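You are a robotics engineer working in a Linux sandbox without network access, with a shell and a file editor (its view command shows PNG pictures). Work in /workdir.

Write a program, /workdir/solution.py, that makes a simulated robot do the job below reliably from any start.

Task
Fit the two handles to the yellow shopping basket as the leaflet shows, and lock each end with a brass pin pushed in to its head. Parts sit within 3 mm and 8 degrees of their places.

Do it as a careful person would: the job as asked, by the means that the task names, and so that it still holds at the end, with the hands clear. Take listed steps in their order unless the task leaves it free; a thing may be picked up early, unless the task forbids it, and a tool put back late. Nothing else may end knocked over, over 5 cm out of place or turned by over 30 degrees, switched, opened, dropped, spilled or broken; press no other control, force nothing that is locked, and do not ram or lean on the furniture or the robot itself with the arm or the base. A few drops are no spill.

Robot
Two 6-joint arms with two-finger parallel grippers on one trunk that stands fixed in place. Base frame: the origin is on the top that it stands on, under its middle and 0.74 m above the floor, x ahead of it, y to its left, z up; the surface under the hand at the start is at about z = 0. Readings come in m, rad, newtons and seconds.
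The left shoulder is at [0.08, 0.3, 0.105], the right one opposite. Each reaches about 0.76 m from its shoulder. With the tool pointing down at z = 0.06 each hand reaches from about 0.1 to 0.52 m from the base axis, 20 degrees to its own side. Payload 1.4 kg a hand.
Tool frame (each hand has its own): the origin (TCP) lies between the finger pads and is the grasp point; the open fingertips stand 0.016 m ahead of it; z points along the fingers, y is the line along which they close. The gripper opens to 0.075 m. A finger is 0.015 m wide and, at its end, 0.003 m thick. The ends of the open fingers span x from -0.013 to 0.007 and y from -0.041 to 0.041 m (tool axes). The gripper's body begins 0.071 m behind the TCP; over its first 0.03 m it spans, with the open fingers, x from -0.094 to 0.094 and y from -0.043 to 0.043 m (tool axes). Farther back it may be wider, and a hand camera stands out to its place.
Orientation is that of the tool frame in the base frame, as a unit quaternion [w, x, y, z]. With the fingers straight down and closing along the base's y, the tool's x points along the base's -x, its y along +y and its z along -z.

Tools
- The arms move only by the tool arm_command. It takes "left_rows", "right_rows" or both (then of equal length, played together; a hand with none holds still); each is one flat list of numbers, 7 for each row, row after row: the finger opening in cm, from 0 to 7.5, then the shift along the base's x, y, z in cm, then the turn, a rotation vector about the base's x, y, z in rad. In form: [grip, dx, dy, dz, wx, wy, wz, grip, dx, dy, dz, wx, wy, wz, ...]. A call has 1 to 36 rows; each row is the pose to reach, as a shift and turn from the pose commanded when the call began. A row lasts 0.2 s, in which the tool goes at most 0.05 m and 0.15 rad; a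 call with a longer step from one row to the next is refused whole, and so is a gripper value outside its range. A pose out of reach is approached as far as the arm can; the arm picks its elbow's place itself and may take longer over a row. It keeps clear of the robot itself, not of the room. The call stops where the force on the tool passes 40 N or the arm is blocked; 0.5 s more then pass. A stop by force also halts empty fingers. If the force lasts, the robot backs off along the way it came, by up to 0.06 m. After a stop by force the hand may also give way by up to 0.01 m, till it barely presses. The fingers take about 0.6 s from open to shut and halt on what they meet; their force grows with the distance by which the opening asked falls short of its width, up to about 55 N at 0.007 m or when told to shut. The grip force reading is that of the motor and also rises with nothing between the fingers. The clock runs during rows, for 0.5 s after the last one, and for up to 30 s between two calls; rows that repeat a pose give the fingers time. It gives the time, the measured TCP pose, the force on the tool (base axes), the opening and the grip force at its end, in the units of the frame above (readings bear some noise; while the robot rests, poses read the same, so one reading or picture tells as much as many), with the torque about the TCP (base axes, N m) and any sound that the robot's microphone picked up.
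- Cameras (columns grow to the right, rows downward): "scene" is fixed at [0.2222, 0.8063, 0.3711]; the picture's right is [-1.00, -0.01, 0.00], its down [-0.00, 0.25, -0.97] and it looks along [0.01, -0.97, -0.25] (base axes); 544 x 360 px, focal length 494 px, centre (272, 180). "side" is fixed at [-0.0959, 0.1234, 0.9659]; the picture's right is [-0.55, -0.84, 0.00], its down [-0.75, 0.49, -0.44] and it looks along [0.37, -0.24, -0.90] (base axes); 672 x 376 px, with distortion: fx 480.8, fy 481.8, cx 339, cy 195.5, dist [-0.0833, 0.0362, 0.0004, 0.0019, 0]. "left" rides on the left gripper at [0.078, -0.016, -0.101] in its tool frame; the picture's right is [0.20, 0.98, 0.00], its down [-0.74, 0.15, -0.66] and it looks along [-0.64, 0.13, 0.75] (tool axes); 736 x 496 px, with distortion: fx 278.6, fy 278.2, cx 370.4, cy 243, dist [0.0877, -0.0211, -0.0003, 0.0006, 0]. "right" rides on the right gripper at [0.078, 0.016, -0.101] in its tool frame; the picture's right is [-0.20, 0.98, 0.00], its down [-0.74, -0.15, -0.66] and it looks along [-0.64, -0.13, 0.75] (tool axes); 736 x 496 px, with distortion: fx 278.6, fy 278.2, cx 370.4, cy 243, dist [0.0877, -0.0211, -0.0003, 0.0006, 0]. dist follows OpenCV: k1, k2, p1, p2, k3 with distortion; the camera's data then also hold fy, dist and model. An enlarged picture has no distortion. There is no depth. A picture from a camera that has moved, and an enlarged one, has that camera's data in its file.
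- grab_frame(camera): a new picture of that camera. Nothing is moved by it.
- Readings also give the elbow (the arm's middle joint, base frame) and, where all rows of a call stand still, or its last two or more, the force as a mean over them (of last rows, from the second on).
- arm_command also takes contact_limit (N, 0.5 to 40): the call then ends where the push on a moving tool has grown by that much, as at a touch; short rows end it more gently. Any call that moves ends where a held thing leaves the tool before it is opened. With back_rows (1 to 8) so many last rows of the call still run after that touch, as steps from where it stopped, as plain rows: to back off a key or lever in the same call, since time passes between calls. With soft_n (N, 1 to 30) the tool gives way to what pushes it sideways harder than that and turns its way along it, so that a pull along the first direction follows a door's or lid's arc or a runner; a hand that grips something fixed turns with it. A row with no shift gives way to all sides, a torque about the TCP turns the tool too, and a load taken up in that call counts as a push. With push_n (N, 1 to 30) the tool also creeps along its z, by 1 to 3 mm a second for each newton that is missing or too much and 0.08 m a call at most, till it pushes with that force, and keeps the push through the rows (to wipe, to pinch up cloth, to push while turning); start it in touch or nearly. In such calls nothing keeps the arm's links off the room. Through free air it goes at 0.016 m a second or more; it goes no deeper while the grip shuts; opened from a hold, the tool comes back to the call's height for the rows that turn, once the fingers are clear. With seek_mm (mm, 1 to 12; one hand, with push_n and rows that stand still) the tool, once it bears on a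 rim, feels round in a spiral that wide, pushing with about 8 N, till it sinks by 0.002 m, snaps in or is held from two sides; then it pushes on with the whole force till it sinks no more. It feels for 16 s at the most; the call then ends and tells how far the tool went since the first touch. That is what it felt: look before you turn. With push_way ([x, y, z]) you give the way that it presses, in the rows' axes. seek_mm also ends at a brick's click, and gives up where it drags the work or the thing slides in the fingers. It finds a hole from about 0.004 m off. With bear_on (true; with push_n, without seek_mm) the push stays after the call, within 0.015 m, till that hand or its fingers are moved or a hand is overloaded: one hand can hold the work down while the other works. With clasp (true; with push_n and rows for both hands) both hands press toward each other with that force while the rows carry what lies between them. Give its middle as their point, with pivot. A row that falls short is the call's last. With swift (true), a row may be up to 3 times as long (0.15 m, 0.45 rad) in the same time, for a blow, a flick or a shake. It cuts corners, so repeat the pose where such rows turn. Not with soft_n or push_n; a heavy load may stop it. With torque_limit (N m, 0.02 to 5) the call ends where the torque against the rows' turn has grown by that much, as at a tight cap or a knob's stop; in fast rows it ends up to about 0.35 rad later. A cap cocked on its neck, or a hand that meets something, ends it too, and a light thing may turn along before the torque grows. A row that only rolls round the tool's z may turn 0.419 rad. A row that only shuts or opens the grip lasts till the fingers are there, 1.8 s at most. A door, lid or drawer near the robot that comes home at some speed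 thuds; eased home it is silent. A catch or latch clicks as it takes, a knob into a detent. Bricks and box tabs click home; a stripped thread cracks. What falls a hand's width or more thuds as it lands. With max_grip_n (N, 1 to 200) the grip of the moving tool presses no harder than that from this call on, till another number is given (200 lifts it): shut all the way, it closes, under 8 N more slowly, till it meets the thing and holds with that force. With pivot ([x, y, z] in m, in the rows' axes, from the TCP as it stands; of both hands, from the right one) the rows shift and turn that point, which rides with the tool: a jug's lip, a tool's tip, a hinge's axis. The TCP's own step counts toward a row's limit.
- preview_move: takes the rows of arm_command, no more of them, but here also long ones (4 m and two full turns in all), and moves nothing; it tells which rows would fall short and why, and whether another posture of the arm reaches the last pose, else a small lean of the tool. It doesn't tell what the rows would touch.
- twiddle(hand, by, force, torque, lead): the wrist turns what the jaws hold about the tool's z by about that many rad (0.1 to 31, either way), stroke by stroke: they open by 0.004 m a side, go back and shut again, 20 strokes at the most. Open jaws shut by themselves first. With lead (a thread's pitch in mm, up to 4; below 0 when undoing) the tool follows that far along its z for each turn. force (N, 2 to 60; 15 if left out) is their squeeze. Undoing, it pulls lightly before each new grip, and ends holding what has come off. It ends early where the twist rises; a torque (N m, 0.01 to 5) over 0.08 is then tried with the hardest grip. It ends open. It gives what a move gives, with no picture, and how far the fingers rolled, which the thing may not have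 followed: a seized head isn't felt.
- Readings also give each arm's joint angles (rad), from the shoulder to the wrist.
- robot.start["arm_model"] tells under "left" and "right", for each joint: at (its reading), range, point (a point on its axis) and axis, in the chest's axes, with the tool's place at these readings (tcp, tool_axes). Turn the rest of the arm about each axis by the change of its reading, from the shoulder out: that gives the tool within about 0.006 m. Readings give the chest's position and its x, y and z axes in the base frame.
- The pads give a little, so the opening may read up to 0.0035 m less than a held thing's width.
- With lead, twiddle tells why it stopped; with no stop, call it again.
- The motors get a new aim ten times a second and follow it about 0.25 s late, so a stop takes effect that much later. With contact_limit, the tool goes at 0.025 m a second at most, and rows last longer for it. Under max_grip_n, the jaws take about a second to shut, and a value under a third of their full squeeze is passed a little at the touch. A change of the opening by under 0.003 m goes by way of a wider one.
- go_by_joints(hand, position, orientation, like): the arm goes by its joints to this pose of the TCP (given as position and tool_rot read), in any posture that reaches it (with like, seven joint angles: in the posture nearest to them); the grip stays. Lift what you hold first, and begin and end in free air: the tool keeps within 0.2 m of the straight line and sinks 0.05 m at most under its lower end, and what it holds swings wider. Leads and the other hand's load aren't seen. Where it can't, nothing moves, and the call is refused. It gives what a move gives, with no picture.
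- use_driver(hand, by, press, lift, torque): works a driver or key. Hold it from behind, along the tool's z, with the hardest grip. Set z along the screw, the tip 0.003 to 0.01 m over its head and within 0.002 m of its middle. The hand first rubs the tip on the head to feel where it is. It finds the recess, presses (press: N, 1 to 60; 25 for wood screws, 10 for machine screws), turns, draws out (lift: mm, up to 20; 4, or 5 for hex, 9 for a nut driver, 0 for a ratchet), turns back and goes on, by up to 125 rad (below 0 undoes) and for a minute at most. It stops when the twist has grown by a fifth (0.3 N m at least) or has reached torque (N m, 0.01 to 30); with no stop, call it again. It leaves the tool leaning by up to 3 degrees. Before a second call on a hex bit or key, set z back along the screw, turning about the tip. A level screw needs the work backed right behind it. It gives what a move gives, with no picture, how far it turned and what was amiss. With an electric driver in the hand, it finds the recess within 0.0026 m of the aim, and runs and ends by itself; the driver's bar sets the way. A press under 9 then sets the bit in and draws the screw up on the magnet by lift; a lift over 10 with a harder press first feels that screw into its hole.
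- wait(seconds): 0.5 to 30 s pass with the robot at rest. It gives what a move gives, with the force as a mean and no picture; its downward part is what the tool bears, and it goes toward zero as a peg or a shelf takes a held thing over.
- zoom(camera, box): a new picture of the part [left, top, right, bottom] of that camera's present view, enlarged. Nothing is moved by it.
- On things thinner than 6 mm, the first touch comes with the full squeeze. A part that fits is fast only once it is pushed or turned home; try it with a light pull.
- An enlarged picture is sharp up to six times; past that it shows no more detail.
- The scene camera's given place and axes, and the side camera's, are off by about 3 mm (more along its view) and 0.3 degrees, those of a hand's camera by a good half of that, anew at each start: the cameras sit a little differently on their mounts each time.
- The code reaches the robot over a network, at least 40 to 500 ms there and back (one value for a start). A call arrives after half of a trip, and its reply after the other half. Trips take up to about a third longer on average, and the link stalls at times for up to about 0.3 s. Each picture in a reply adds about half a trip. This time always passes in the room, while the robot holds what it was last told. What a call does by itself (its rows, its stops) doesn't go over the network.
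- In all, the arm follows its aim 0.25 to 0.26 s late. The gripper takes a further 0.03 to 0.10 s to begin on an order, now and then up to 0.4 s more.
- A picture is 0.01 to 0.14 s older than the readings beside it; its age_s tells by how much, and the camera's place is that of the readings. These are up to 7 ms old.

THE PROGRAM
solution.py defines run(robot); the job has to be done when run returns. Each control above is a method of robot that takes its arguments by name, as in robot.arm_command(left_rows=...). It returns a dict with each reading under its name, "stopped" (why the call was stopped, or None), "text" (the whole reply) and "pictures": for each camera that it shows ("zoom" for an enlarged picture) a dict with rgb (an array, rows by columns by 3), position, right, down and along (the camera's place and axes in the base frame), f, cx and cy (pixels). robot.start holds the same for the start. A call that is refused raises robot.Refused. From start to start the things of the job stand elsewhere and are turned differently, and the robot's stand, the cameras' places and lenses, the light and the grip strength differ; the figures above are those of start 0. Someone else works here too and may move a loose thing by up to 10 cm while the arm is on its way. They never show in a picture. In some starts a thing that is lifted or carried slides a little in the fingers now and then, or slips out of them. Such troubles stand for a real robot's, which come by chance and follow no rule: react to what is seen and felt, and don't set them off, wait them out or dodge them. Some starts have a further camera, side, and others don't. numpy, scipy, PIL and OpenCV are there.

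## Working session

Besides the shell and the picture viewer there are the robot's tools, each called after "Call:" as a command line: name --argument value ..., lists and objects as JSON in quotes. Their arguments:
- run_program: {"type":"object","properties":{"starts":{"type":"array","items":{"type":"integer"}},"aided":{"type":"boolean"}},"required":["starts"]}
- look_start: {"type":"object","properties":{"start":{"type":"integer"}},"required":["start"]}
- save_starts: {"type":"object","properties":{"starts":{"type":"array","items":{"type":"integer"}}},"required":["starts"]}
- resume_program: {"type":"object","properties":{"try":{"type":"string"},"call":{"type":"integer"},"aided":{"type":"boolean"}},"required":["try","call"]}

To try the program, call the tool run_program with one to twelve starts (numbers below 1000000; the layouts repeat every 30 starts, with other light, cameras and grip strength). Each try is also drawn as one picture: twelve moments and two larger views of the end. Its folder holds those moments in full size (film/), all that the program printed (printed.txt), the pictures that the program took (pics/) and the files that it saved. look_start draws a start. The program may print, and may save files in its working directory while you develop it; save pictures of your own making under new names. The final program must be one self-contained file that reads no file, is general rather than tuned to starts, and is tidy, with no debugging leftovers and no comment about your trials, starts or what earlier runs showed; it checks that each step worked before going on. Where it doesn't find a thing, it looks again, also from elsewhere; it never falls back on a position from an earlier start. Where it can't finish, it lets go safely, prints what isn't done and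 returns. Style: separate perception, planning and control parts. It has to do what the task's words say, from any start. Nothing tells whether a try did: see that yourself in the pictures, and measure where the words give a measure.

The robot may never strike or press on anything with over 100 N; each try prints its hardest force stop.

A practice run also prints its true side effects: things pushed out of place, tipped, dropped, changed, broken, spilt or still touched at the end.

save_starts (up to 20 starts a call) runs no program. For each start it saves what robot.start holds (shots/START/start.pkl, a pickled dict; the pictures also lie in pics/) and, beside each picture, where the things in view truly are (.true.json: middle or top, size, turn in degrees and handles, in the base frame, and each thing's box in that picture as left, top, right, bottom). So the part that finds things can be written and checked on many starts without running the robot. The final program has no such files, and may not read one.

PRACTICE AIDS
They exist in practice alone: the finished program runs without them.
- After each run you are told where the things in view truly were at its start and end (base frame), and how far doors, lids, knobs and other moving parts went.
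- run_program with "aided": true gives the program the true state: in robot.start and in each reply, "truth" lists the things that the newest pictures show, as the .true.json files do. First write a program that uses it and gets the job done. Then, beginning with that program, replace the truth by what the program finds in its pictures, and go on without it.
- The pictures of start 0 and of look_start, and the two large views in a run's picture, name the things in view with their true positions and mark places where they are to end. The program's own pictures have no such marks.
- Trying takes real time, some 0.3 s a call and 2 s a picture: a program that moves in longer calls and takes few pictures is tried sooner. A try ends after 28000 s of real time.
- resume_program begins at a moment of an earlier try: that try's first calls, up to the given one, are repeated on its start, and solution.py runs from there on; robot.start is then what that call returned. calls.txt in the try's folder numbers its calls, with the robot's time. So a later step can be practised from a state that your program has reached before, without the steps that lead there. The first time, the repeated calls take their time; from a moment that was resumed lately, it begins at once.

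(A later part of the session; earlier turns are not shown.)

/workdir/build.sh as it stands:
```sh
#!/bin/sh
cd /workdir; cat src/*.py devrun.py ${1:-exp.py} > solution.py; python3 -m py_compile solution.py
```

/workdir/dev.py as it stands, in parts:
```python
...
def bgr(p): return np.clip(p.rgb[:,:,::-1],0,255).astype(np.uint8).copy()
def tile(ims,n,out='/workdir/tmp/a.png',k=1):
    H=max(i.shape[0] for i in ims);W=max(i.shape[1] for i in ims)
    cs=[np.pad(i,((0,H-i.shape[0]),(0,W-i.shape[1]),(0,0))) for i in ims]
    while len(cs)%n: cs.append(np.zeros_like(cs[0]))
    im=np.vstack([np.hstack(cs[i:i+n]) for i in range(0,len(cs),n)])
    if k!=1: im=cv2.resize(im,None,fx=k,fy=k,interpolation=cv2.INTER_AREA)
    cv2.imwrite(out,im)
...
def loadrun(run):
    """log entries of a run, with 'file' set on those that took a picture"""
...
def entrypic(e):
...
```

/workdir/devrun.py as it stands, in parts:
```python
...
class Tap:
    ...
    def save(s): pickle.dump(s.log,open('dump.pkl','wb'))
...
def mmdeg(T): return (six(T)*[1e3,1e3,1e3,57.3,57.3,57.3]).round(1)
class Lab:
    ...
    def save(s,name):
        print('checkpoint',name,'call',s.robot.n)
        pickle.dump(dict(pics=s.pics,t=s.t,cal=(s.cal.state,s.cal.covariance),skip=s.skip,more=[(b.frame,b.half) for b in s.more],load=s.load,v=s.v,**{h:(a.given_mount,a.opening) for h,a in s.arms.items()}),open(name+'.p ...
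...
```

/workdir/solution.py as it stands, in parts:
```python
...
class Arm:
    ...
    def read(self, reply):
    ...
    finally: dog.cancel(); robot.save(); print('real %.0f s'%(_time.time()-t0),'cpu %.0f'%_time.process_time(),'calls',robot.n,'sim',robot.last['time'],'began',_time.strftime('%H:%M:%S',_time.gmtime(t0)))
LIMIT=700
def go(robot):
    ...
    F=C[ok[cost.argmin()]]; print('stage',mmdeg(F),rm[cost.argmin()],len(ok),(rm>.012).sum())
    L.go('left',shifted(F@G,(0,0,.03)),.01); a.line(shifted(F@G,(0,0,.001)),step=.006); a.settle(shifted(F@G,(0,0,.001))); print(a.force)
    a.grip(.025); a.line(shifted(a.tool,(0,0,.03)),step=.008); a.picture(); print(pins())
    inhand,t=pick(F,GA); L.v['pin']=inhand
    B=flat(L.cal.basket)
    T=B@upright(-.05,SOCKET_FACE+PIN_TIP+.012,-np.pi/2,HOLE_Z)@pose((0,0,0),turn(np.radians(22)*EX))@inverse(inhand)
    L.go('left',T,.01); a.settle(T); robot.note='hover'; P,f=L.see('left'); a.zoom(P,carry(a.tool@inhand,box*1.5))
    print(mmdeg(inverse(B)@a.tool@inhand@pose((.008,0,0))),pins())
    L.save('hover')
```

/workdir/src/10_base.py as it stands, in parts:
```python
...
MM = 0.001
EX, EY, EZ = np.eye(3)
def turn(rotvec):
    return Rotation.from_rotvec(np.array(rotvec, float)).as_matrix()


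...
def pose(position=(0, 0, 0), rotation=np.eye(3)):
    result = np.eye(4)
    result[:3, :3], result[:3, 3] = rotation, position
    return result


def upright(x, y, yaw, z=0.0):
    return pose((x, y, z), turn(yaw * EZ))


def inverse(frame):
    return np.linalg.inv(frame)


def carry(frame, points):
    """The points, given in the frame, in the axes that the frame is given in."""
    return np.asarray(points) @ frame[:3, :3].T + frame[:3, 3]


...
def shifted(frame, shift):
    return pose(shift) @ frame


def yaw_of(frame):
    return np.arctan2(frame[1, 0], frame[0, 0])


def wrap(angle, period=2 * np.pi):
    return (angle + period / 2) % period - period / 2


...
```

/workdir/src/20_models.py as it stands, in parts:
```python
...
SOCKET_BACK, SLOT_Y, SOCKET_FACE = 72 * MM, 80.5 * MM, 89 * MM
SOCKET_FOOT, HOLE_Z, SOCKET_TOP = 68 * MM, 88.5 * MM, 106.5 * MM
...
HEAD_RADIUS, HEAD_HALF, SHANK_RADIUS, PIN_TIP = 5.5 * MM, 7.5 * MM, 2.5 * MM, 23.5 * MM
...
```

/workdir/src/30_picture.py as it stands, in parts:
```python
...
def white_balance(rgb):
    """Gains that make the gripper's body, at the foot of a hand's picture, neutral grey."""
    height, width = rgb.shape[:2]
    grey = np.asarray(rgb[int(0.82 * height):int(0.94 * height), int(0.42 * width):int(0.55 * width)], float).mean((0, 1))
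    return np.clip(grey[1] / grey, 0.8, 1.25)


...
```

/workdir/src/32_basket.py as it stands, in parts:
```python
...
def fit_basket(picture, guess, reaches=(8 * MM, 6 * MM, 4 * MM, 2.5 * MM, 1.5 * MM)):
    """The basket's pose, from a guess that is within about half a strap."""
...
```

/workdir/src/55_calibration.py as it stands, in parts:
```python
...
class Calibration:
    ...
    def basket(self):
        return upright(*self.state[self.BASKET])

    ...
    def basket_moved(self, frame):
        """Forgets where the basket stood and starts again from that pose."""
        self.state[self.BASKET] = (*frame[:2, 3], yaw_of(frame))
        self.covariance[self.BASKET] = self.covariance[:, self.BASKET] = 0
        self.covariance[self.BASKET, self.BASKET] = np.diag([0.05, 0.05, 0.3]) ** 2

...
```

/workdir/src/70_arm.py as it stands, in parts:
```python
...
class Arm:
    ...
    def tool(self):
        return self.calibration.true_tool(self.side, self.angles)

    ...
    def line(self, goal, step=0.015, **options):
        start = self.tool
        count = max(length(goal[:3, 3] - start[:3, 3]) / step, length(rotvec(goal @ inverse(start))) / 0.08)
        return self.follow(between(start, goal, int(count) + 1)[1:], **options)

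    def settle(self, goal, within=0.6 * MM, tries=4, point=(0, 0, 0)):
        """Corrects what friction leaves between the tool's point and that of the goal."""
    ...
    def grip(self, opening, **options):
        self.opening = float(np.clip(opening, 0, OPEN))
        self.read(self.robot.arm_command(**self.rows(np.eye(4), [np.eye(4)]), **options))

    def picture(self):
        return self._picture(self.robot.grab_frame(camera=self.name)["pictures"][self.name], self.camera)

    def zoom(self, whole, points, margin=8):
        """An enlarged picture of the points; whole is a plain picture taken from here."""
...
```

View /workdir/tmp/a.png

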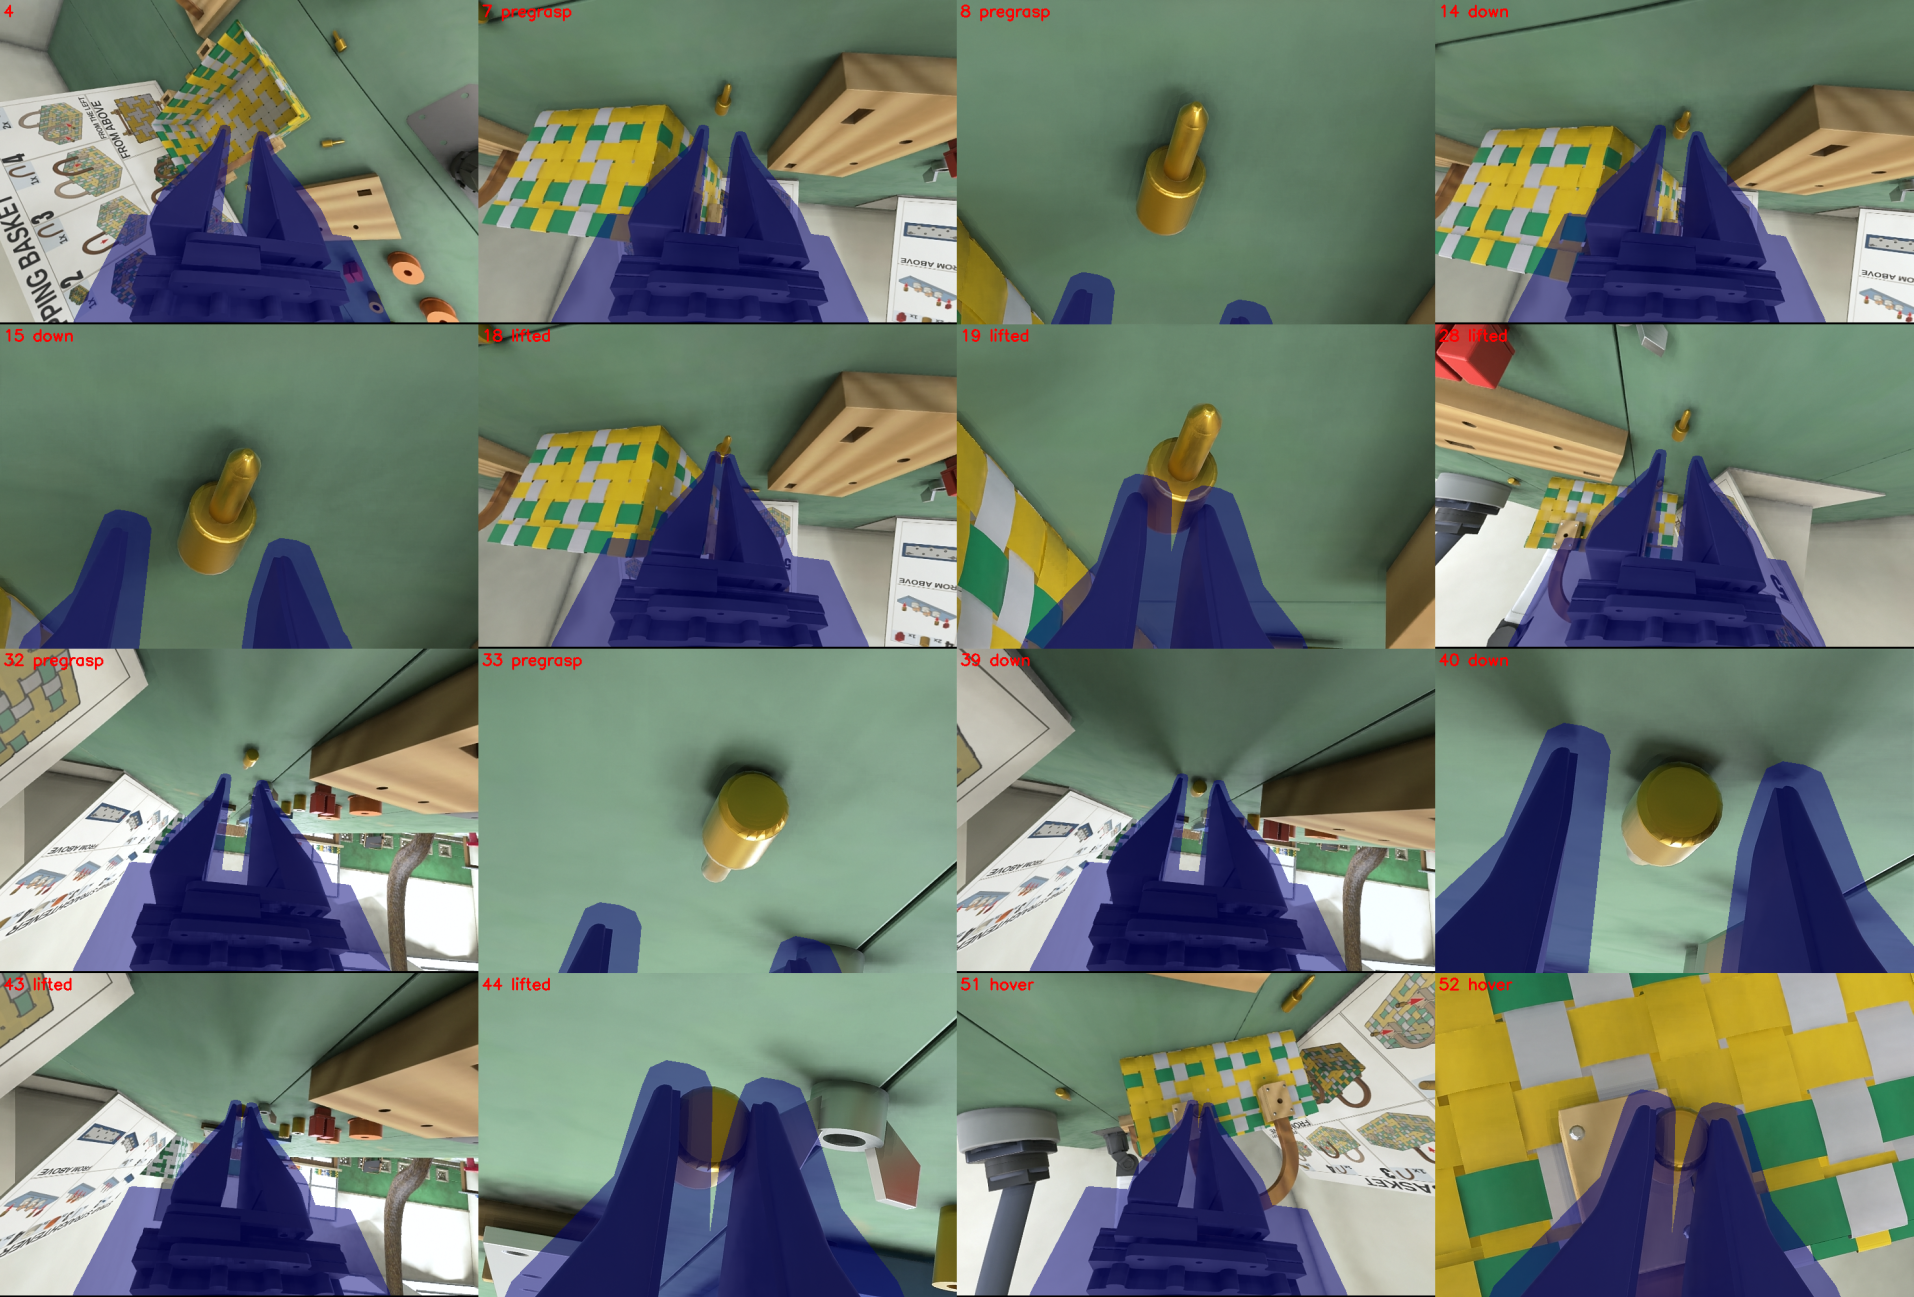

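View /workdir/runs/015_start4/film.png

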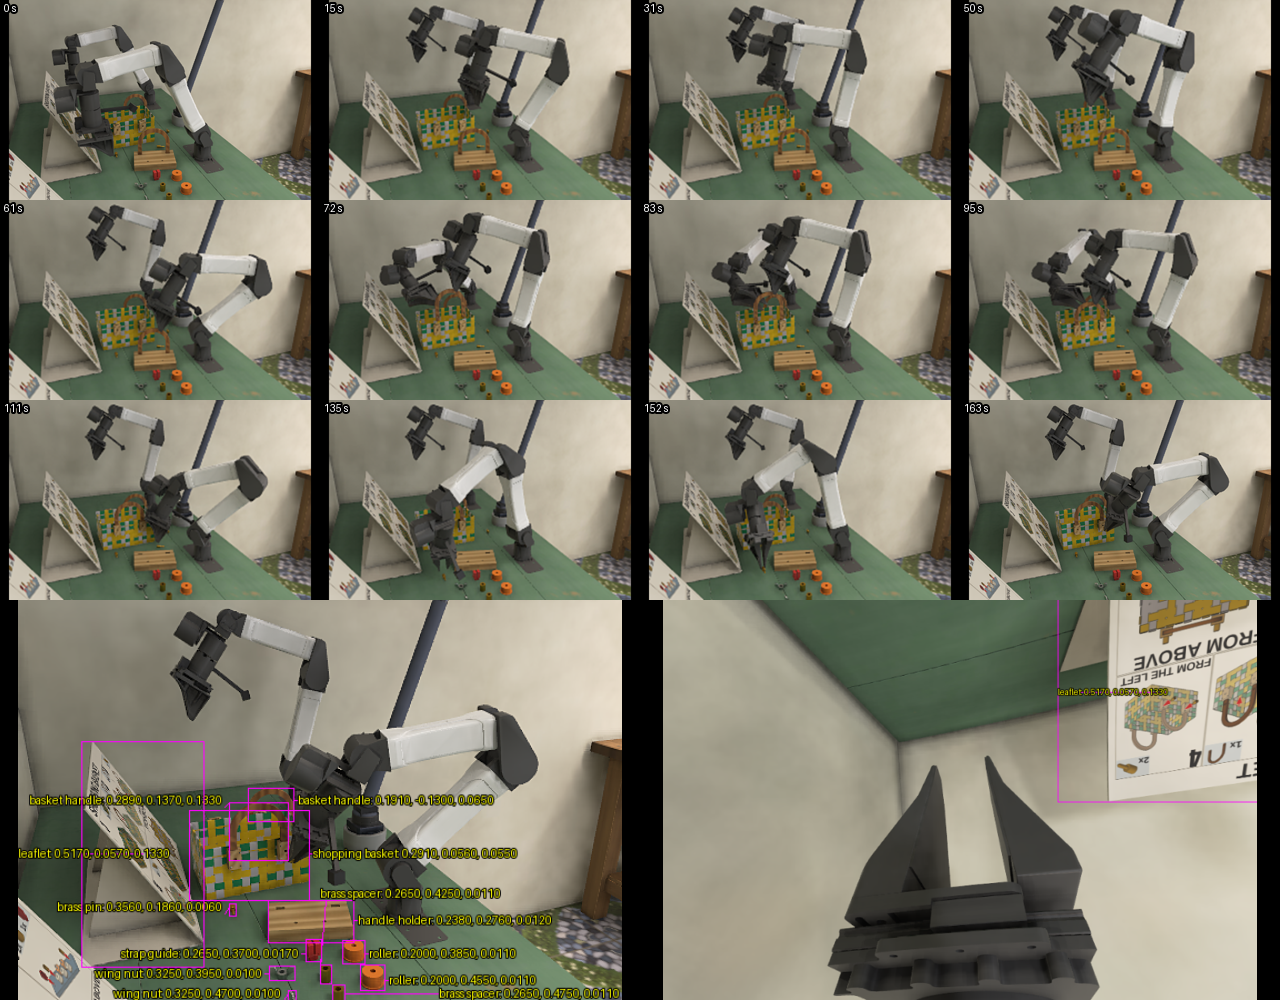

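```bash
cd /workdir; cat > exp.py <<'E'
LIMIT=500
def go(robot):
    L=Lab(robot,'/workdir/runs/015_start4/hover.pkl'); a=L.arms['left']; r=L.arms['right']
    a.balance=white_balance(L.pics['left']['rgb']); r.balance=white_balance(L.pics['right']['rgb'])
    def flat(B): return B@upright(0,0,np.pi) if abs(wrap(yaw_of(B)))>2 else B
    def pins(): return [(x['centre'],x['yaw'],x['tilt']) for x in robot.truth if (x['name']=='brass pin' and x['centre'][2]>.03) or x['name']=='shopping basket' or (x['name']=='basket handle' and x['centre'][2]>.1)]
    inhand=L.v['pin']; box=np.array(list(itertools.product((-.014,.030),(-.014,.014),(-.012,.012))))
    L.cal.basket_moved(L.cal.basket)
    L.look('right',L.cal.basket[:3,3]+(-.07,-.03,.30),L.cal.basket[:3,3]+(-.05,.09,.09))
    def look(zoom=True):
        P=a.picture(); f=fit_basket(P,L.cal.basket); B=flat(f.frame)
        print('  in basket',mmdeg(inverse(B)@a.tool@inhand),'F',a.force,pins())
        if zoom:
            a.zoom(P,carry(a.tool@inhand,box*1.3)); Q=r.picture(); r.zoom(Q,carry(a.tool@inhand,box*1.3))
        return B
    B=look()
    def at(B,d): return B@upright(-.05,SOCKET_FACE+PIN_TIP+d,-np.pi/2,HOLE_Z)@pose((0,0,0),turn(np.radians(22)*EX))@inverse(inhand)
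    tip=carry(inhand,PIN_TIP*EX)
    for k in range(2):
        a.settle(at(B,.003),.4*MM,4,tip); B=look(k==1)
    for d in(-1,-5,-9,-13,-16,-18,-21,-24):
        a.line(at(B,d*MM),step=.0015); robot.note=str(d); print(d); look(d in(-5,-16,-24))
    a.grip(.02); a.line(shifted(a.tool,B[:3,1]*.02),step=.004); look()
    L.save('in')
E
./build.sh
```

```text
(no output)
```

Call:
resume_program --try "015_start4" --call 143 --aided true

```text
start 4: the program ran to its end; ended at 188 s after 47 calls; force stops 0; side effects: none; picture: runs/016_start4/film.png
truly, at the start (base frame, m): shopping basket middle [0.29, 0.06, 0.055], turned -90.0 degrees; basket handle middle [0.232, 0.252, 0.065], turned -105.0 degrees; brass pin middle [0.179, 0.183, 0.006], turned 66.0 degrees; brass pin middle [0.356, 0.186, 0.006], turned -8.0 degrees; basket handle middle [0.191, -0.13, 0.065], turned -96.0 degrees; brass pin middle [0.1, 0.061, 0.006], turned 173.0 degrees; brass pin middle [0.328, -0.09, 0.006], turned 86.0 degrees; wing nut middle [0.325, 0.395, 0.01], turned -20.0 degrees; strap guide middle [0.265, 0.37, 0.017], turned -90.0 degrees; handle holder middle [0.238, 0.276, 0.012], turned -105.0 degrees; brass spacer middle [0.265, 0.425, 0.011], turned -90.0 degrees; wing nut middle [0.325, 0.47, 0.01], turned -70.0 degrees; roller middle [0.2, 0.385, 0.011], turned -90.0 degrees; brass spacer middle [0.265, 0.475, 0.011], turned -90.0 degrees; leaflet middle [0.517, 0.057, 0.133], turned -91.0 degrees; roller middle [0.2, 0.455, 0.011], turned -90.0 degrees
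truly, at the end (base frame, m): shopping basket middle [0.291, 0.055, 0.055], turned -88.0 degrees; basket handle middle [0.289, 0.135, 0.133], turned -88.0 degrees; brass pin middle [0.391, 0.306, 0.006], turned 11.0 degrees; brass pin middle [0.356, 0.186, 0.006], turned -8.0 degrees; basket handle middle [0.191, -0.13, 0.065], turned -96.0 degrees; brass pin middle [0.1, 0.061, 0.006], turned 173.0 degrees; brass pin middle [0.328, -0.09, 0.006], turned 86.0 degrees; handle holder middle [0.238, 0.276, 0.012], turned -105.0 degrees; strap guide middle [0.265, 0.37, 0.017], turned -90.0 degrees; roller middle [0.2, 0.385, 0.011], turned -90.0 degrees; wing nut middle [0.325, 0.395, 0.01], turned -20.0 degrees; brass spacer middle [0.265, 0.425, 0.011], turned -90.0 degrees; leaflet middle [0.517, 0.057, 0.133], turned -91.0 degrees; roller middle [0.2, 0.455, 0.011], turned -90.0 degrees; handle holder middle [0.188, -0.155, 0.012], turned -96.0 degrees; brass spacer middle [0.265, 0.475, 0.011], turned -90.0 degrees
  in basket [-45.2 122.4 124.8  18.  -17.6 -90.3] F [-0.6 -0.6 -1. ] [([0.291, 0.057, 0.055], -89.0, 0), ([0.289, 0.137, 0.133], -89.0, 0)]
  in basket [-47.7 116.4  89.2  17.4 -17.6 -89. ] F [-0.5  0.4  0.5] [([0.291, 0.057, 0.055], -89.0, 0), ([0.289, 0.137, 0.133], -89.0, 0)]
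  in basket [-50.3 115.2  87.9  17.3 -17.1 -88.8] F [0.7 1.7 1.5] [([0.291, 0.057, 0.055], -89.0, 0), ([0.289, 0.137, 0.133], -89.0, 0)]
-1
  in basket [-49.9 112.5  87.8  17.3 -17.1 -88.9] F [0.  1.1 0.2] [([0.291, 0.057, 0.055], -89.0, 0), ([0.289, 0.137, 0.133], -89.0, 0)]
-5
  in basket [-51.5 107.8  89.2  16.8 -17.  -89. ] F [-0.7  1.7 -1.8] [([0.291, 0.057, 0.055], -89.0, 0), ([0.289, 0.137, 0.133], -89.0, 0)]
-9
  in basket [-48.5 103.4  91.1  17.2 -17.7 -88.6] F [0.5 1.6 1.4] [([0.291, 0.057, 0.055], -89.0, 0), ([0.289, 0.137, 0.133], -89.0, 0)]
-13
  in basket [-49.9 100.4  88.1  17.8 -17.4 -88.8] F [0.6 1.3 0.7] [([0.291, 0.057, 0.055], -89.0, 0), ([0.289, 0.137, 0.133], -89.0, 0)]
-16
  in basket [-49.6  97.4  87.1  17.3 -17.2 -88.9] F [-1.8  0.5 -0.2] [([0.291, 0.057, 0.055], -89.0, 0), ([0.289, 0.137, 0.133], -89.0, 0)]
-18
  in basket [-52.   93.8  86.9  17.3 -16.9 -89. ] F [0.8 0.9 0.8] [([0.291, 0.057, 0.055], -89.0, 0), ([0.289, 0.137, 0.133], -89.0, 0)]
-21
  in basket [-49.1  92.4  87.5  17.4 -16.9 -89. ] F [ 0.2  1.3 -0.6] [([0.291, 0.057, 0.055], -89.0, 0), ([0.289, 0.137, 0.133], -89.0, 0)]
-24
  in basket [-48.1  91.8  88.6  17.6 -17.7 -89.1] F [ 0.   2.2 -1.6] [([0.291, 0.055, 0.055], -88.0, 0), ([0.288, 0.136, 0.133], -88.0, 0)]
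  in basket [-48.5 107.9  90.3  17.5 -18.2 -88.9] F [ 0.5 -0.5 -0.1] [([0.291, 0.055, 0.055], -88.0, 0), ([0.289, 0.135, 0.133], -88.0, 0)]
checkpoint in call 47
real 81 s cpu 3 calls 47 sim 187.2 began 02:33:34
```

```bash
cd /workdir; cat runs/016_start4/printed.txt | cut -c1-300; cat > t.py <<'E'
from dev import *
L=loadrun(16); ims=[]
for e in L:
    if 'file' in e and e['name']=='zoom':
        P=entrypic(e); im=bgr(P); cv2.putText(im,f"{e['n']} {e['note']}",(5,25),0,.8,(0,0,255),2); ims.append(im)
tile(ims,4,k=.65)
E
python3 t.py
```

```text
  in basket [-45.2 122.4 124.8  18.  -17.6 -90.3] F [-0.6 -0.6 -1. ] [([0.291, 0.057, 0.055], -89.0, 0), ([0.289, 0.137, 0.133], -89.0, 0)]
  in basket [-47.7 116.4  89.2  17.4 -17.6 -89. ] F [-0.5  0.4  0.5] [([0.291, 0.057, 0.055], -89.0, 0), ([0.289, 0.137, 0.133], -89.0, 0)]
  in basket [-50.3 115.2  87.9  17.3 -17.1 -88.8] F [0.7 1.7 1.5] [([0.291, 0.057, 0.055], -89.0, 0), ([0.289, 0.137, 0.133], -89.0, 0)]
-1
  in basket [-49.9 112.5  87.8  17.3 -17.1 -88.9] F [0.  1.1 0.2] [([0.291, 0.057, 0.055], -89.0, 0), ([0.289, 0.137, 0.133], -89.0, 0)]
-5
  in basket [-51.5 107.8  89.2  16.8 -17.  -89. ] F [-0.7  1.7 -1.8] [([0.291, 0.057, 0.055], -89.0, 0), ([0.289, 0.137, 0.133], -89.0, 0)]
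-9
  in basket [-48.5 103.4  91.1  17.2 -17.7 -88.6] F [0.5 1.6 1.4] [([0.291, 0.057, 0.055], -89.0, 0), ([0.289, 0.137, 0.133], -89.0, 0)]
-13
  in basket [-49.9 100.4  88.1  17.8 -17.4 -88.8] F [0.6 1.3 0.7] [([0.291, 0.057, 0.055], -89.0, 0), ([0.289, 0.137, 0.133], -89.0, 0)]
-16
  in basket [-49.6  97.4  87.1  17.3 -17.2 -88.9] F [-1.8  0.5 -0.2] [([0.291, 0.057, 0.055], -89.0, 0), ([0.289, 0.137, 0.133], -89.0, 0)]
-18
  in basket [-52.   93.8  86.9  17.3 -16.9 -89. ] F [0.8 0.9 0.8] [([0.291, 0.057, 0.055], -89.0, 0), ([0.289, 0.137, 0.133], -89.0, 0)]
-21
  in basket [-49.1  92.4  87.5  17.4 -16.9 -89. ] F [ 0.2  1.3 -0.6] [([0.291, 0.057, 0.055], -89.0, 0), ([0.289, 0.137, 0.133], -89.0, 0)]
-24
  in basket [-48.1  91.8  88.6  17.6 -17.7 -89.1] F [ 0.   2.2 -1.6] [([0.291, 0.055, 0.055], -88.0, 0), ([0.288, 0.136, 0.133], -88.0, 0)]
  in basket [-48.5 107.9  90.3  17.5 -18.2 -88.9] F [ 0.5 -0.5 -0.1] [([0.291, 0.055, 0.055], -88.0, 0), ([0.289, 0.135, 0.133], -88.0, 0)]
checkpoint in call 47
real 81 s cpu 3 calls 47 sim 187.2 began 02:33:34
```

View /workdir/tmp/a.png

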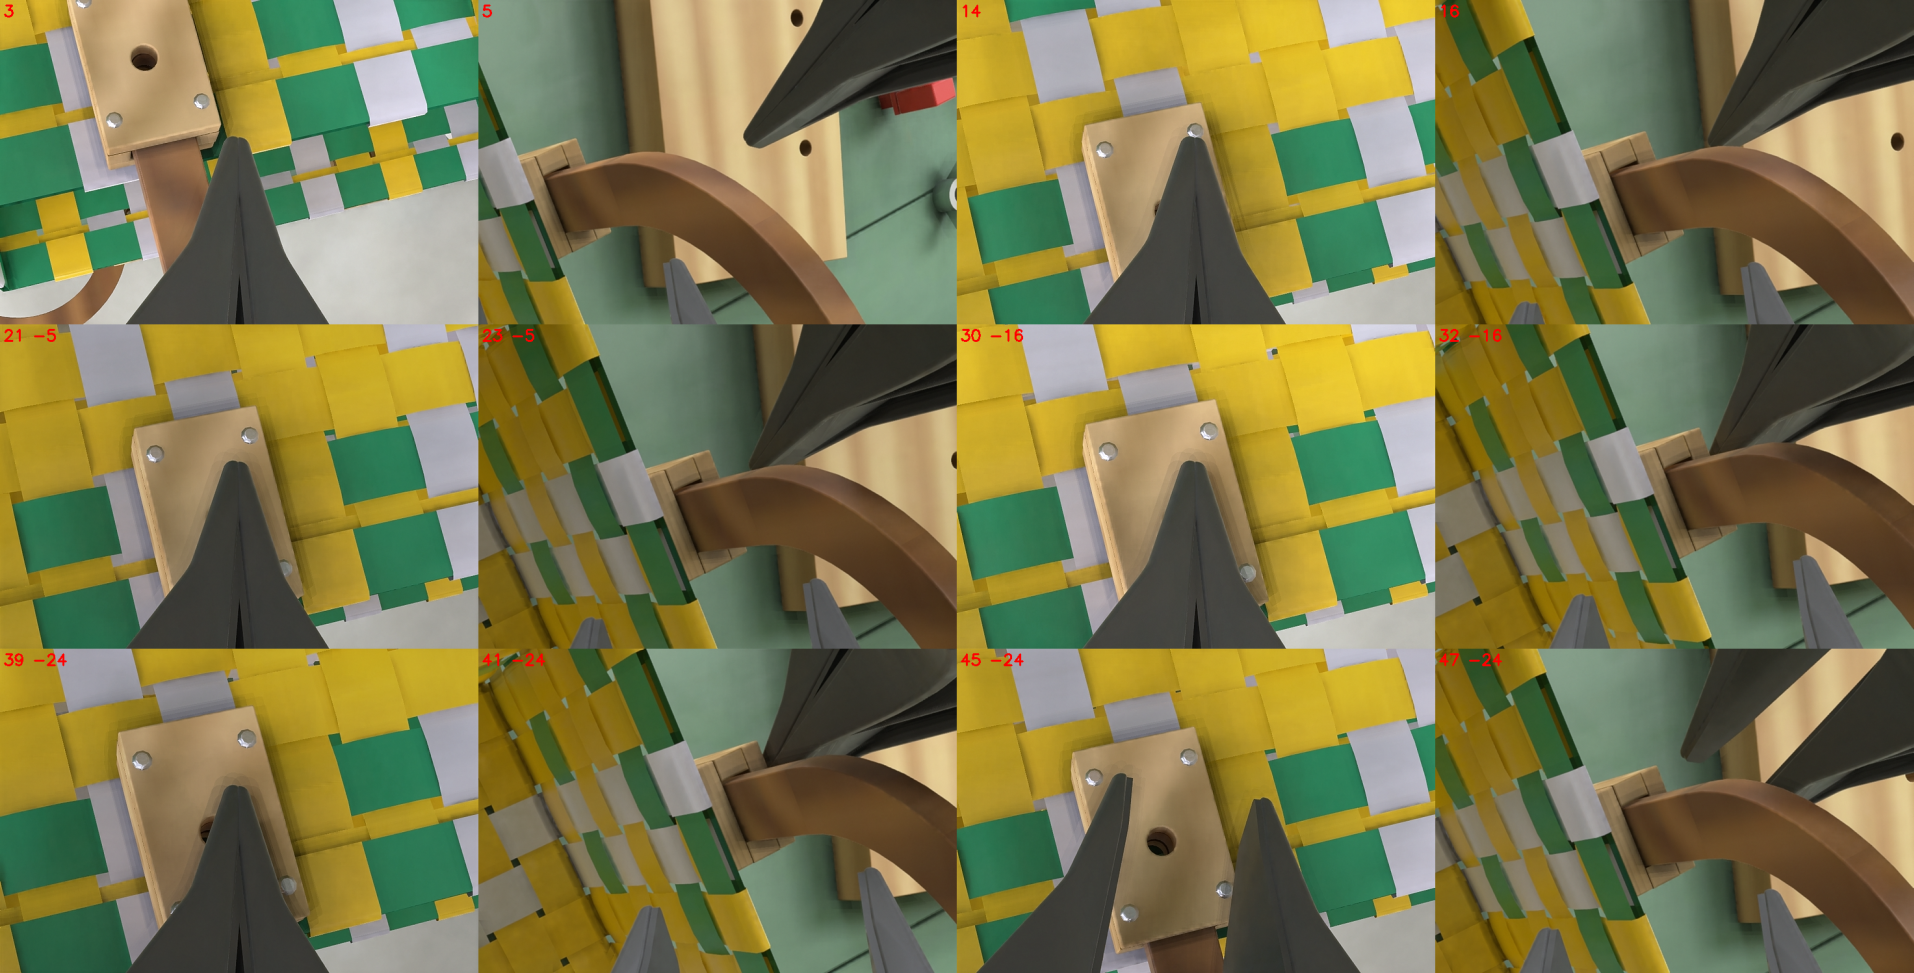

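```bash
cd /workdir; python3 - <<'E'
old=open('runs/015_start4/solution.py').read(); old=old[old.index('LIMIT=700'):]
new=open('exp.py').read()
tail=new[new.index("    L.cal.basket_moved(L.cal.basket)"):]
old=old.replace("    L.save('hover')\n","")
old+="    def pins(): return [(x['centre'],x['yaw'],x['tilt']) for x in robot.truth if (x['name']=='brass pin' and x['centre'][2]>.03) or x['name']=='shopping basket' or (x['name']=='basket handle' and x['centre'][2]>.1)]\n"
open('exp.py','w').write(old+tail.replace("(-1,-5,-9,-13,-16,-18,-21,-24)","(-1,-5,-9,-13,-16,-18,-20)").replace("(-5,-16,-24)","(-5,-16,-20)"))
E
./build.sh
```

```text
(no output)
```

Call:
resume_program --try "011_start4" --call 91 --aided true

```text
start 4: the program ran to its end; ended at 186 s after 95 calls; force stops 0; side effects: none; picture: runs/017_start4/film.png
truly, at the start (base frame, m): shopping basket middle [0.29, 0.06, 0.055], turned -90.0 degrees; basket handle middle [0.232, 0.252, 0.065], turned -105.0 degrees; brass pin middle [0.179, 0.183, 0.006], turned 66.0 degrees; brass pin middle [0.356, 0.186, 0.006], turned -8.0 degrees; basket handle middle [0.191, -0.13, 0.065], turned -96.0 degrees; brass pin middle [0.1, 0.061, 0.006], turned 173.0 degrees; brass pin middle [0.328, -0.09, 0.006], turned 86.0 degrees; wing nut middle [0.325, 0.395, 0.01], turned -20.0 degrees; strap guide middle [0.265, 0.37, 0.017], turned -90.0 degrees; handle holder middle [0.238, 0.276, 0.012], turned -105.0 degrees; brass spacer middle [0.265, 0.425, 0.011], turned -90.0 degrees; wing nut middle [0.325, 0.47, 0.01], turned -70.0 degrees; roller middle [0.2, 0.385, 0.011], turned -90.0 degrees; brass spacer middle [0.265, 0.475, 0.011], turned -90.0 degrees; leaflet middle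 [0.517, 0.057, 0.133], turned -91.0 degrees; roller middle [0.2, 0.455, 0.011], turned -90.0 degrees
truly, at the end (base frame, m): shopping basket middle [0.291, 0.057, 0.055], turned -89.0 degrees; basket handle middle [0.29, 0.138, 0.133], turned -89.0 degrees; brass pin middle [0.179, 0.183, 0.005], turned 66.0 degrees; brass pin middle [0.356, 0.186, 0.006], turned -8.0 degrees; basket handle middle [0.191, -0.13, 0.065], turned -96.0 degrees; brass pin middle [0.1, 0.061, 0.006], turned 173.0 degrees; brass pin middle [0.328, -0.09, 0.006], turned 86.0 degrees; handle holder middle [0.238, 0.276, 0.012], turned -105.0 degrees; strap guide middle [0.265, 0.37, 0.017], turned -90.0 degrees; roller middle [0.2, 0.385, 0.011], turned -90.0 degrees; wing nut middle [0.325, 0.395, 0.01], turned -20.0 degrees; brass spacer middle [0.265, 0.425, 0.011], turned -90.0 degrees; leaflet middle [0.517, 0.057, 0.133], turned -91.0 degrees; roller middle [0.2, 0.455, 0.011], turned -90.0 degrees; handle holder middle [0.188, -0.155, 0.012], turned -96.0 degrees; brass spacer middle [0.265, 0.475, 0.011], turned -90.0 degrees
  1.15  0.68  1.85] room [0.0144]
pin 0.00 0 [360.  320.    5.5   0.    0.   90. ] [360.  320.    5.5   0.    0.   90. ] [([0.179, 0.183, 0.005], 66.0, 90), ([0.356, 0.186, 0.006], -8.0, 90), ([0.1, 0.061, 0.006], 173.0, 90), ([0.328, -0.09, 0.006], 86.0, 90)]
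[ 0.2  0.6 -0.6] [ 359.9  307.4   16.5 -104.3  103.8   38. ]
gap 0.0002 [ 2.  -0.4  0.3]
held 0.00 0 [ 0. -0.  0. -0. -0.  0.] [360.4 327.3  33.1   0.4  -0.1  90.3] [([0.179, 0.183, 0.005], 66.0, 90), ([0.356, 0.186, 0.006], -8.0, 90), ([0.1, 0.061, 0.006], 173.0, 90), ([0.328, -0.09, 0.006], 86.0, 90)]
go left [-0.25 -0.8   2.54  0.85 -0.58 -1.29] room [0.006]
see left like 1.00 133 True chi 20.2 [291.5  58.1  -0.6  -0.   -0.4   1.5]
[-48.6 116.2  89.3  17.5 -17.1 -88.9] [([0.179, 0.183, 0.005], 66.0, 90), ([0.356, 0.186, 0.006], -8.0, 90), ([0.1, 0.061, 0.006], 173.0, 90), ([0.328, -0.09, 0.006], 86.0, 90)]
  in basket [-46.7 128.2  90.2  17.  -17.  -90.3] F [ 0.3 -0.2  0.7] [([0.291, 0.057, 0.055], -89.0, 0), ([0.29, 0.138, 0.133], -89.0, 0)]
  in basket [-49.5 115.6  88.9  17.1 -17.6 -88.6] F [0.3 0.1 0. ] [([0.291, 0.057, 0.055], -89.0, 0), ([0.29, 0.138, 0.133], -89.0, 0)]
  in basket [-49.2 116.7  88.8  17.1 -17.5 -88.6] F [-1.2 -0.3 -2.4] [([0.291, 0.057, 0.055], -89.0, 0), ([0.29, 0.138, 0.133], -89.0, 0)]
-1
  in basket [-50.  112.2  88.8  17.  -17.2 -88.7] F [-0.2  0.1 -0.4] [([0.291, 0.057, 0.055], -89.0, 0), ([0.29, 0.138, 0.133], -89.0, 0)]
-5
  in basket [-49.7 106.4  88.2  17.5 -16.8 -89. ] F [ 0.1  0.4 -0.4] [([0.291, 0.057, 0.055], -89.0, 0), ([0.29, 0.138, 0.133], -89.0, 0)]
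-9
  in basket [-49.8 103.7  86.9  17.2 -17.  -88.9] F [1.8 1.9 2.4] [([0.291, 0.057, 0.055], -89.0, 0), ([0.29, 0.138, 0.133], -89.0, 0)]
-13
  in basket [-52.  100.1  86.8  17.1 -16.8 -89. ] F [ 0.9  2.4 -0.6] [([0.291, 0.057, 0.055], -89.0, 0), ([0.29, 0.138, 0.133], -89.0, 0)]
-16
  in basket [-50.2  98.   86.7  17.3 -16.7 -88.7] F [-0.9  0.8 -0.4] [([0.291, 0.057, 0.055], -89.0, 0), ([0.29, 0.138, 0.133], -89.0, 0)]
-18
  in basket [-50.1  94.2  88.2  17.4 -16.9 -88.7] F [-1.  -0.3 -0.3] [([0.291, 0.057, 0.055], -89.0, 0), ([0.29, 0.138, 0.133], -89.0, 0)]
-20
  in basket [-48.8  92.2  89.8  17.3 -17.8 -88.7] F [-0.3 -0.3  0.6] [([0.291, 0.057, 0.055], -89.0, 0), ([0.29, 0.138, 0.133], -89.0, 0)]
  in basket [-48.8 110.6  87.7  17.  -17.7 -88.5] F [ 0.3 -0.8 -0.7] [([0.291, 0.057, 0.055], -89.0, 0), ([0.29, 0.138, 0.133], -89.0, 0)]
checkpoint in call 95
real 136 s cpu 10 calls 95 sim 185.7 began 02:35:56
```

```bash
cd /workdir; cat runs/017_start4/printed.txt | cut -c1-260 | grep -v "call"; cat > t.py <<'E'
from dev import *
L=loadrun(17); ims=[]
for e in L:
    if 'file' in e and e['name']=='zoom' and e['n']>40:
        P=entrypic(e); im=bgr(P); cv2.putText(im,f"{e['n']} {e['note']}",(5,25),0,.8,(0,0,255),2); ims.append(im)
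tile(ims[-12:],4,k=.65)
E
python3 t.py
```

```text
go right [-0.14 -0.25  1.51  1.27  0.08  0.12] room [0.03]
see left like 0.98 305 True chi 1.6 [289.9  60.7  -0.4  -0.1  -0.1   0.3]
[((0, 0, True), np.float64(-0.024)), ((-15, 0, True), np.float64(-0.006)), ((15, 0, True), np.float64(-0.033)), ((-30, 0, True), np.float64(-0.002))]
go left [-0.89 -0.73  2.64  0.76  0.23  0.42] room [0.0031]
pin 0.93 84 [185.3 178.4   2.6   0.3  -0.1 156.4] [186.3 179.7   5.5   0.    0.  156. ] [([0.179, 0.183, 0.006], 66.0, 90), ([0.356, 0.186, 0.006], -8.0, 90), ([0.1, 0.061, 0.006], 173.0, 90), ([0.328, -0.09, 0.006], 86.0, 90)]
[0.4 1.1 0.4] [181.5 179.5  23.3  31.2 146.8  -8.3]
gap 0.0 [-0.6 -0.7  2.2]
held 0.00 0 [ 0.  0.  0.  0. -0.  0.] [178.7 183.6  38.5   0.2  -0.6 156.1] [([0.179, 0.183, 0.005], 66.0, 90), ([0.356, 0.186, 0.006], -8.0, 90), ([0.1, 0.061, 0.006], 173.0, 90), ([0.328, -0.09, 0.006], 86.0, 90)]
stage [360.  320.    5.5   0.    0.   90. ] 0.016999999999999956 153 7
go left [ 0.23  0.22  1.9   1.16 -0.51 -1.83] room [0.03]
[ 1.   0.  -0.1]
[([0.179, 0.183, 0.005], 66.0, 90), ([0.356, 0.186, 0.006], -8.0, 90), ([0.1, 0.061, 0.006], 173.0, 90), ([0.328, -0.09, 0.006], 86.0, 90)]
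go left [-0.22  0.24  1.92  1.15  0.68  1.85] room [0.0144]
pin 0.00 0 [360.  320.    5.5   0.    0.   90. ] [360.  320.    5.5   0.    0.   90. ] [([0.179, 0.183, 0.005], 66.0, 90), ([0.356, 0.186, 0.006], -8.0, 90), ([0.1, 0.061, 0.006], 173.0, 90), ([0.328, -0.09, 0.006], 86.0, 90)]
[ 0.2  0.6 -0.6] [ 359.9  307.4   16.5 -104.3  103.8   38. ]
gap 0.0002 [ 2.  -0.4  0.3]
held 0.00 0 [ 0. -0.  0. -0. -0.  0.] [360.4 327.3  33.1   0.4  -0.1  90.3] [([0.179, 0.183, 0.005], 66.0, 90), ([0.356, 0.186, 0.006], -8.0, 90), ([0.1, 0.061, 0.006], 173.0, 90), ([0.328, -0.09, 0.006], 86.0, 90)]
go left [-0.25 -0.8   2.54  0.85 -0.58 -1.29] room [0.006]
see left like 1.00 133 True chi 20.2 [291.5  58.1  -0.6  -0.   -0.4   1.5]
[-48.6 116.2  89.3  17.5 -17.1 -88.9] [([0.179, 0.183, 0.005], 66.0, 90), ([0.356, 0.186, 0.006], -8.0, 90), ([0.1, 0.061, 0.006], 173.0, 90), ([0.328, -0.09, 0.006], 86.0, 90)]
  in basket [-46.7 128.2  90.2  17.  -17.  -90.3] F [ 0.3 -0.2  0.7] [([0.291, 0.057, 0.055], -89.0, 0), ([0.29, 0.138, 0.133], -89.0, 0)]
  in basket [-49.5 115.6  88.9  17.1 -17.6 -88.6] F [0.3 0.1 0. ] [([0.291, 0.057, 0.055], -89.0, 0), ([0.29, 0.138, 0.133], -89.0, 0)]
  in basket [-49.2 116.7  88.8  17.1 -17.5 -88.6] F [-1.2 -0.3 -2.4] [([0.291, 0.057, 0.055], -89.0, 0), ([0.29, 0.138, 0.133], -89.0, 0)]
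-1
  in basket [-50.  112.2  88.8  17.  -17.2 -88.7] F [-0.2  0.1 -0.4] [([0.291, 0.057, 0.055], -89.0, 0), ([0.29, 0.138, 0.133], -89.0, 0)]
-5
  in basket [-49.7 106.4  88.2  17.5 -16.8 -89. ] F [ 0.1  0.4 -0.4] [([0.291, 0.057, 0.055], -89.0, 0), ([0.29, 0.138, 0.133], -89.0, 0)]
-9
  in basket [-49.8 103.7  86.9  17.2 -17.  -88.9] F [1.8 1.9 2.4] [([0.291, 0.057, 0.055], -89.0, 0), ([0.29, 0.138, 0.133], -89.0, 0)]
-13
  in basket [-52.  100.1  86.8  17.1 -16.8 -89. ] F [ 0.9  2.4 -0.6] [([0.291, 0.057, 0.055], -89.0, 0), ([0.29, 0.138, 0.133], -89.0, 0)]
-16
  in basket [-50.2  98.   86.7  17.3 -16.7 -88.7] F [-0.9  0.8 -0.4] [([0.291, 0.057, 0.055], -89.0, 0), ([0.29, 0.138, 0.133], -89.0, 0)]
-18
  in basket [-50.1  94.2  88.2  17.4 -16.9 -88.7] F [-1.  -0.3 -0.3] [([0.291, 0.057, 0.055], -89.0, 0), ([0.29, 0.138, 0.133], -89.0, 0)]
-20
  in basket [-48.8  92.2  89.8  17.3 -17.8 -88.7] F [-0.3 -0.3  0.6] [([0.291, 0.057, 0.055], -89.0, 0), ([0.29, 0.138, 0.133], -89.0, 0)]
  in basket [-48.8 110.6  87.7  17.  -17.7 -88.5] F [ 0.3 -0.8 -0.7] [([0.291, 0.057, 0.055], -89.0, 0), ([0.29, 0.138, 0.133], -89.0, 0)]
```

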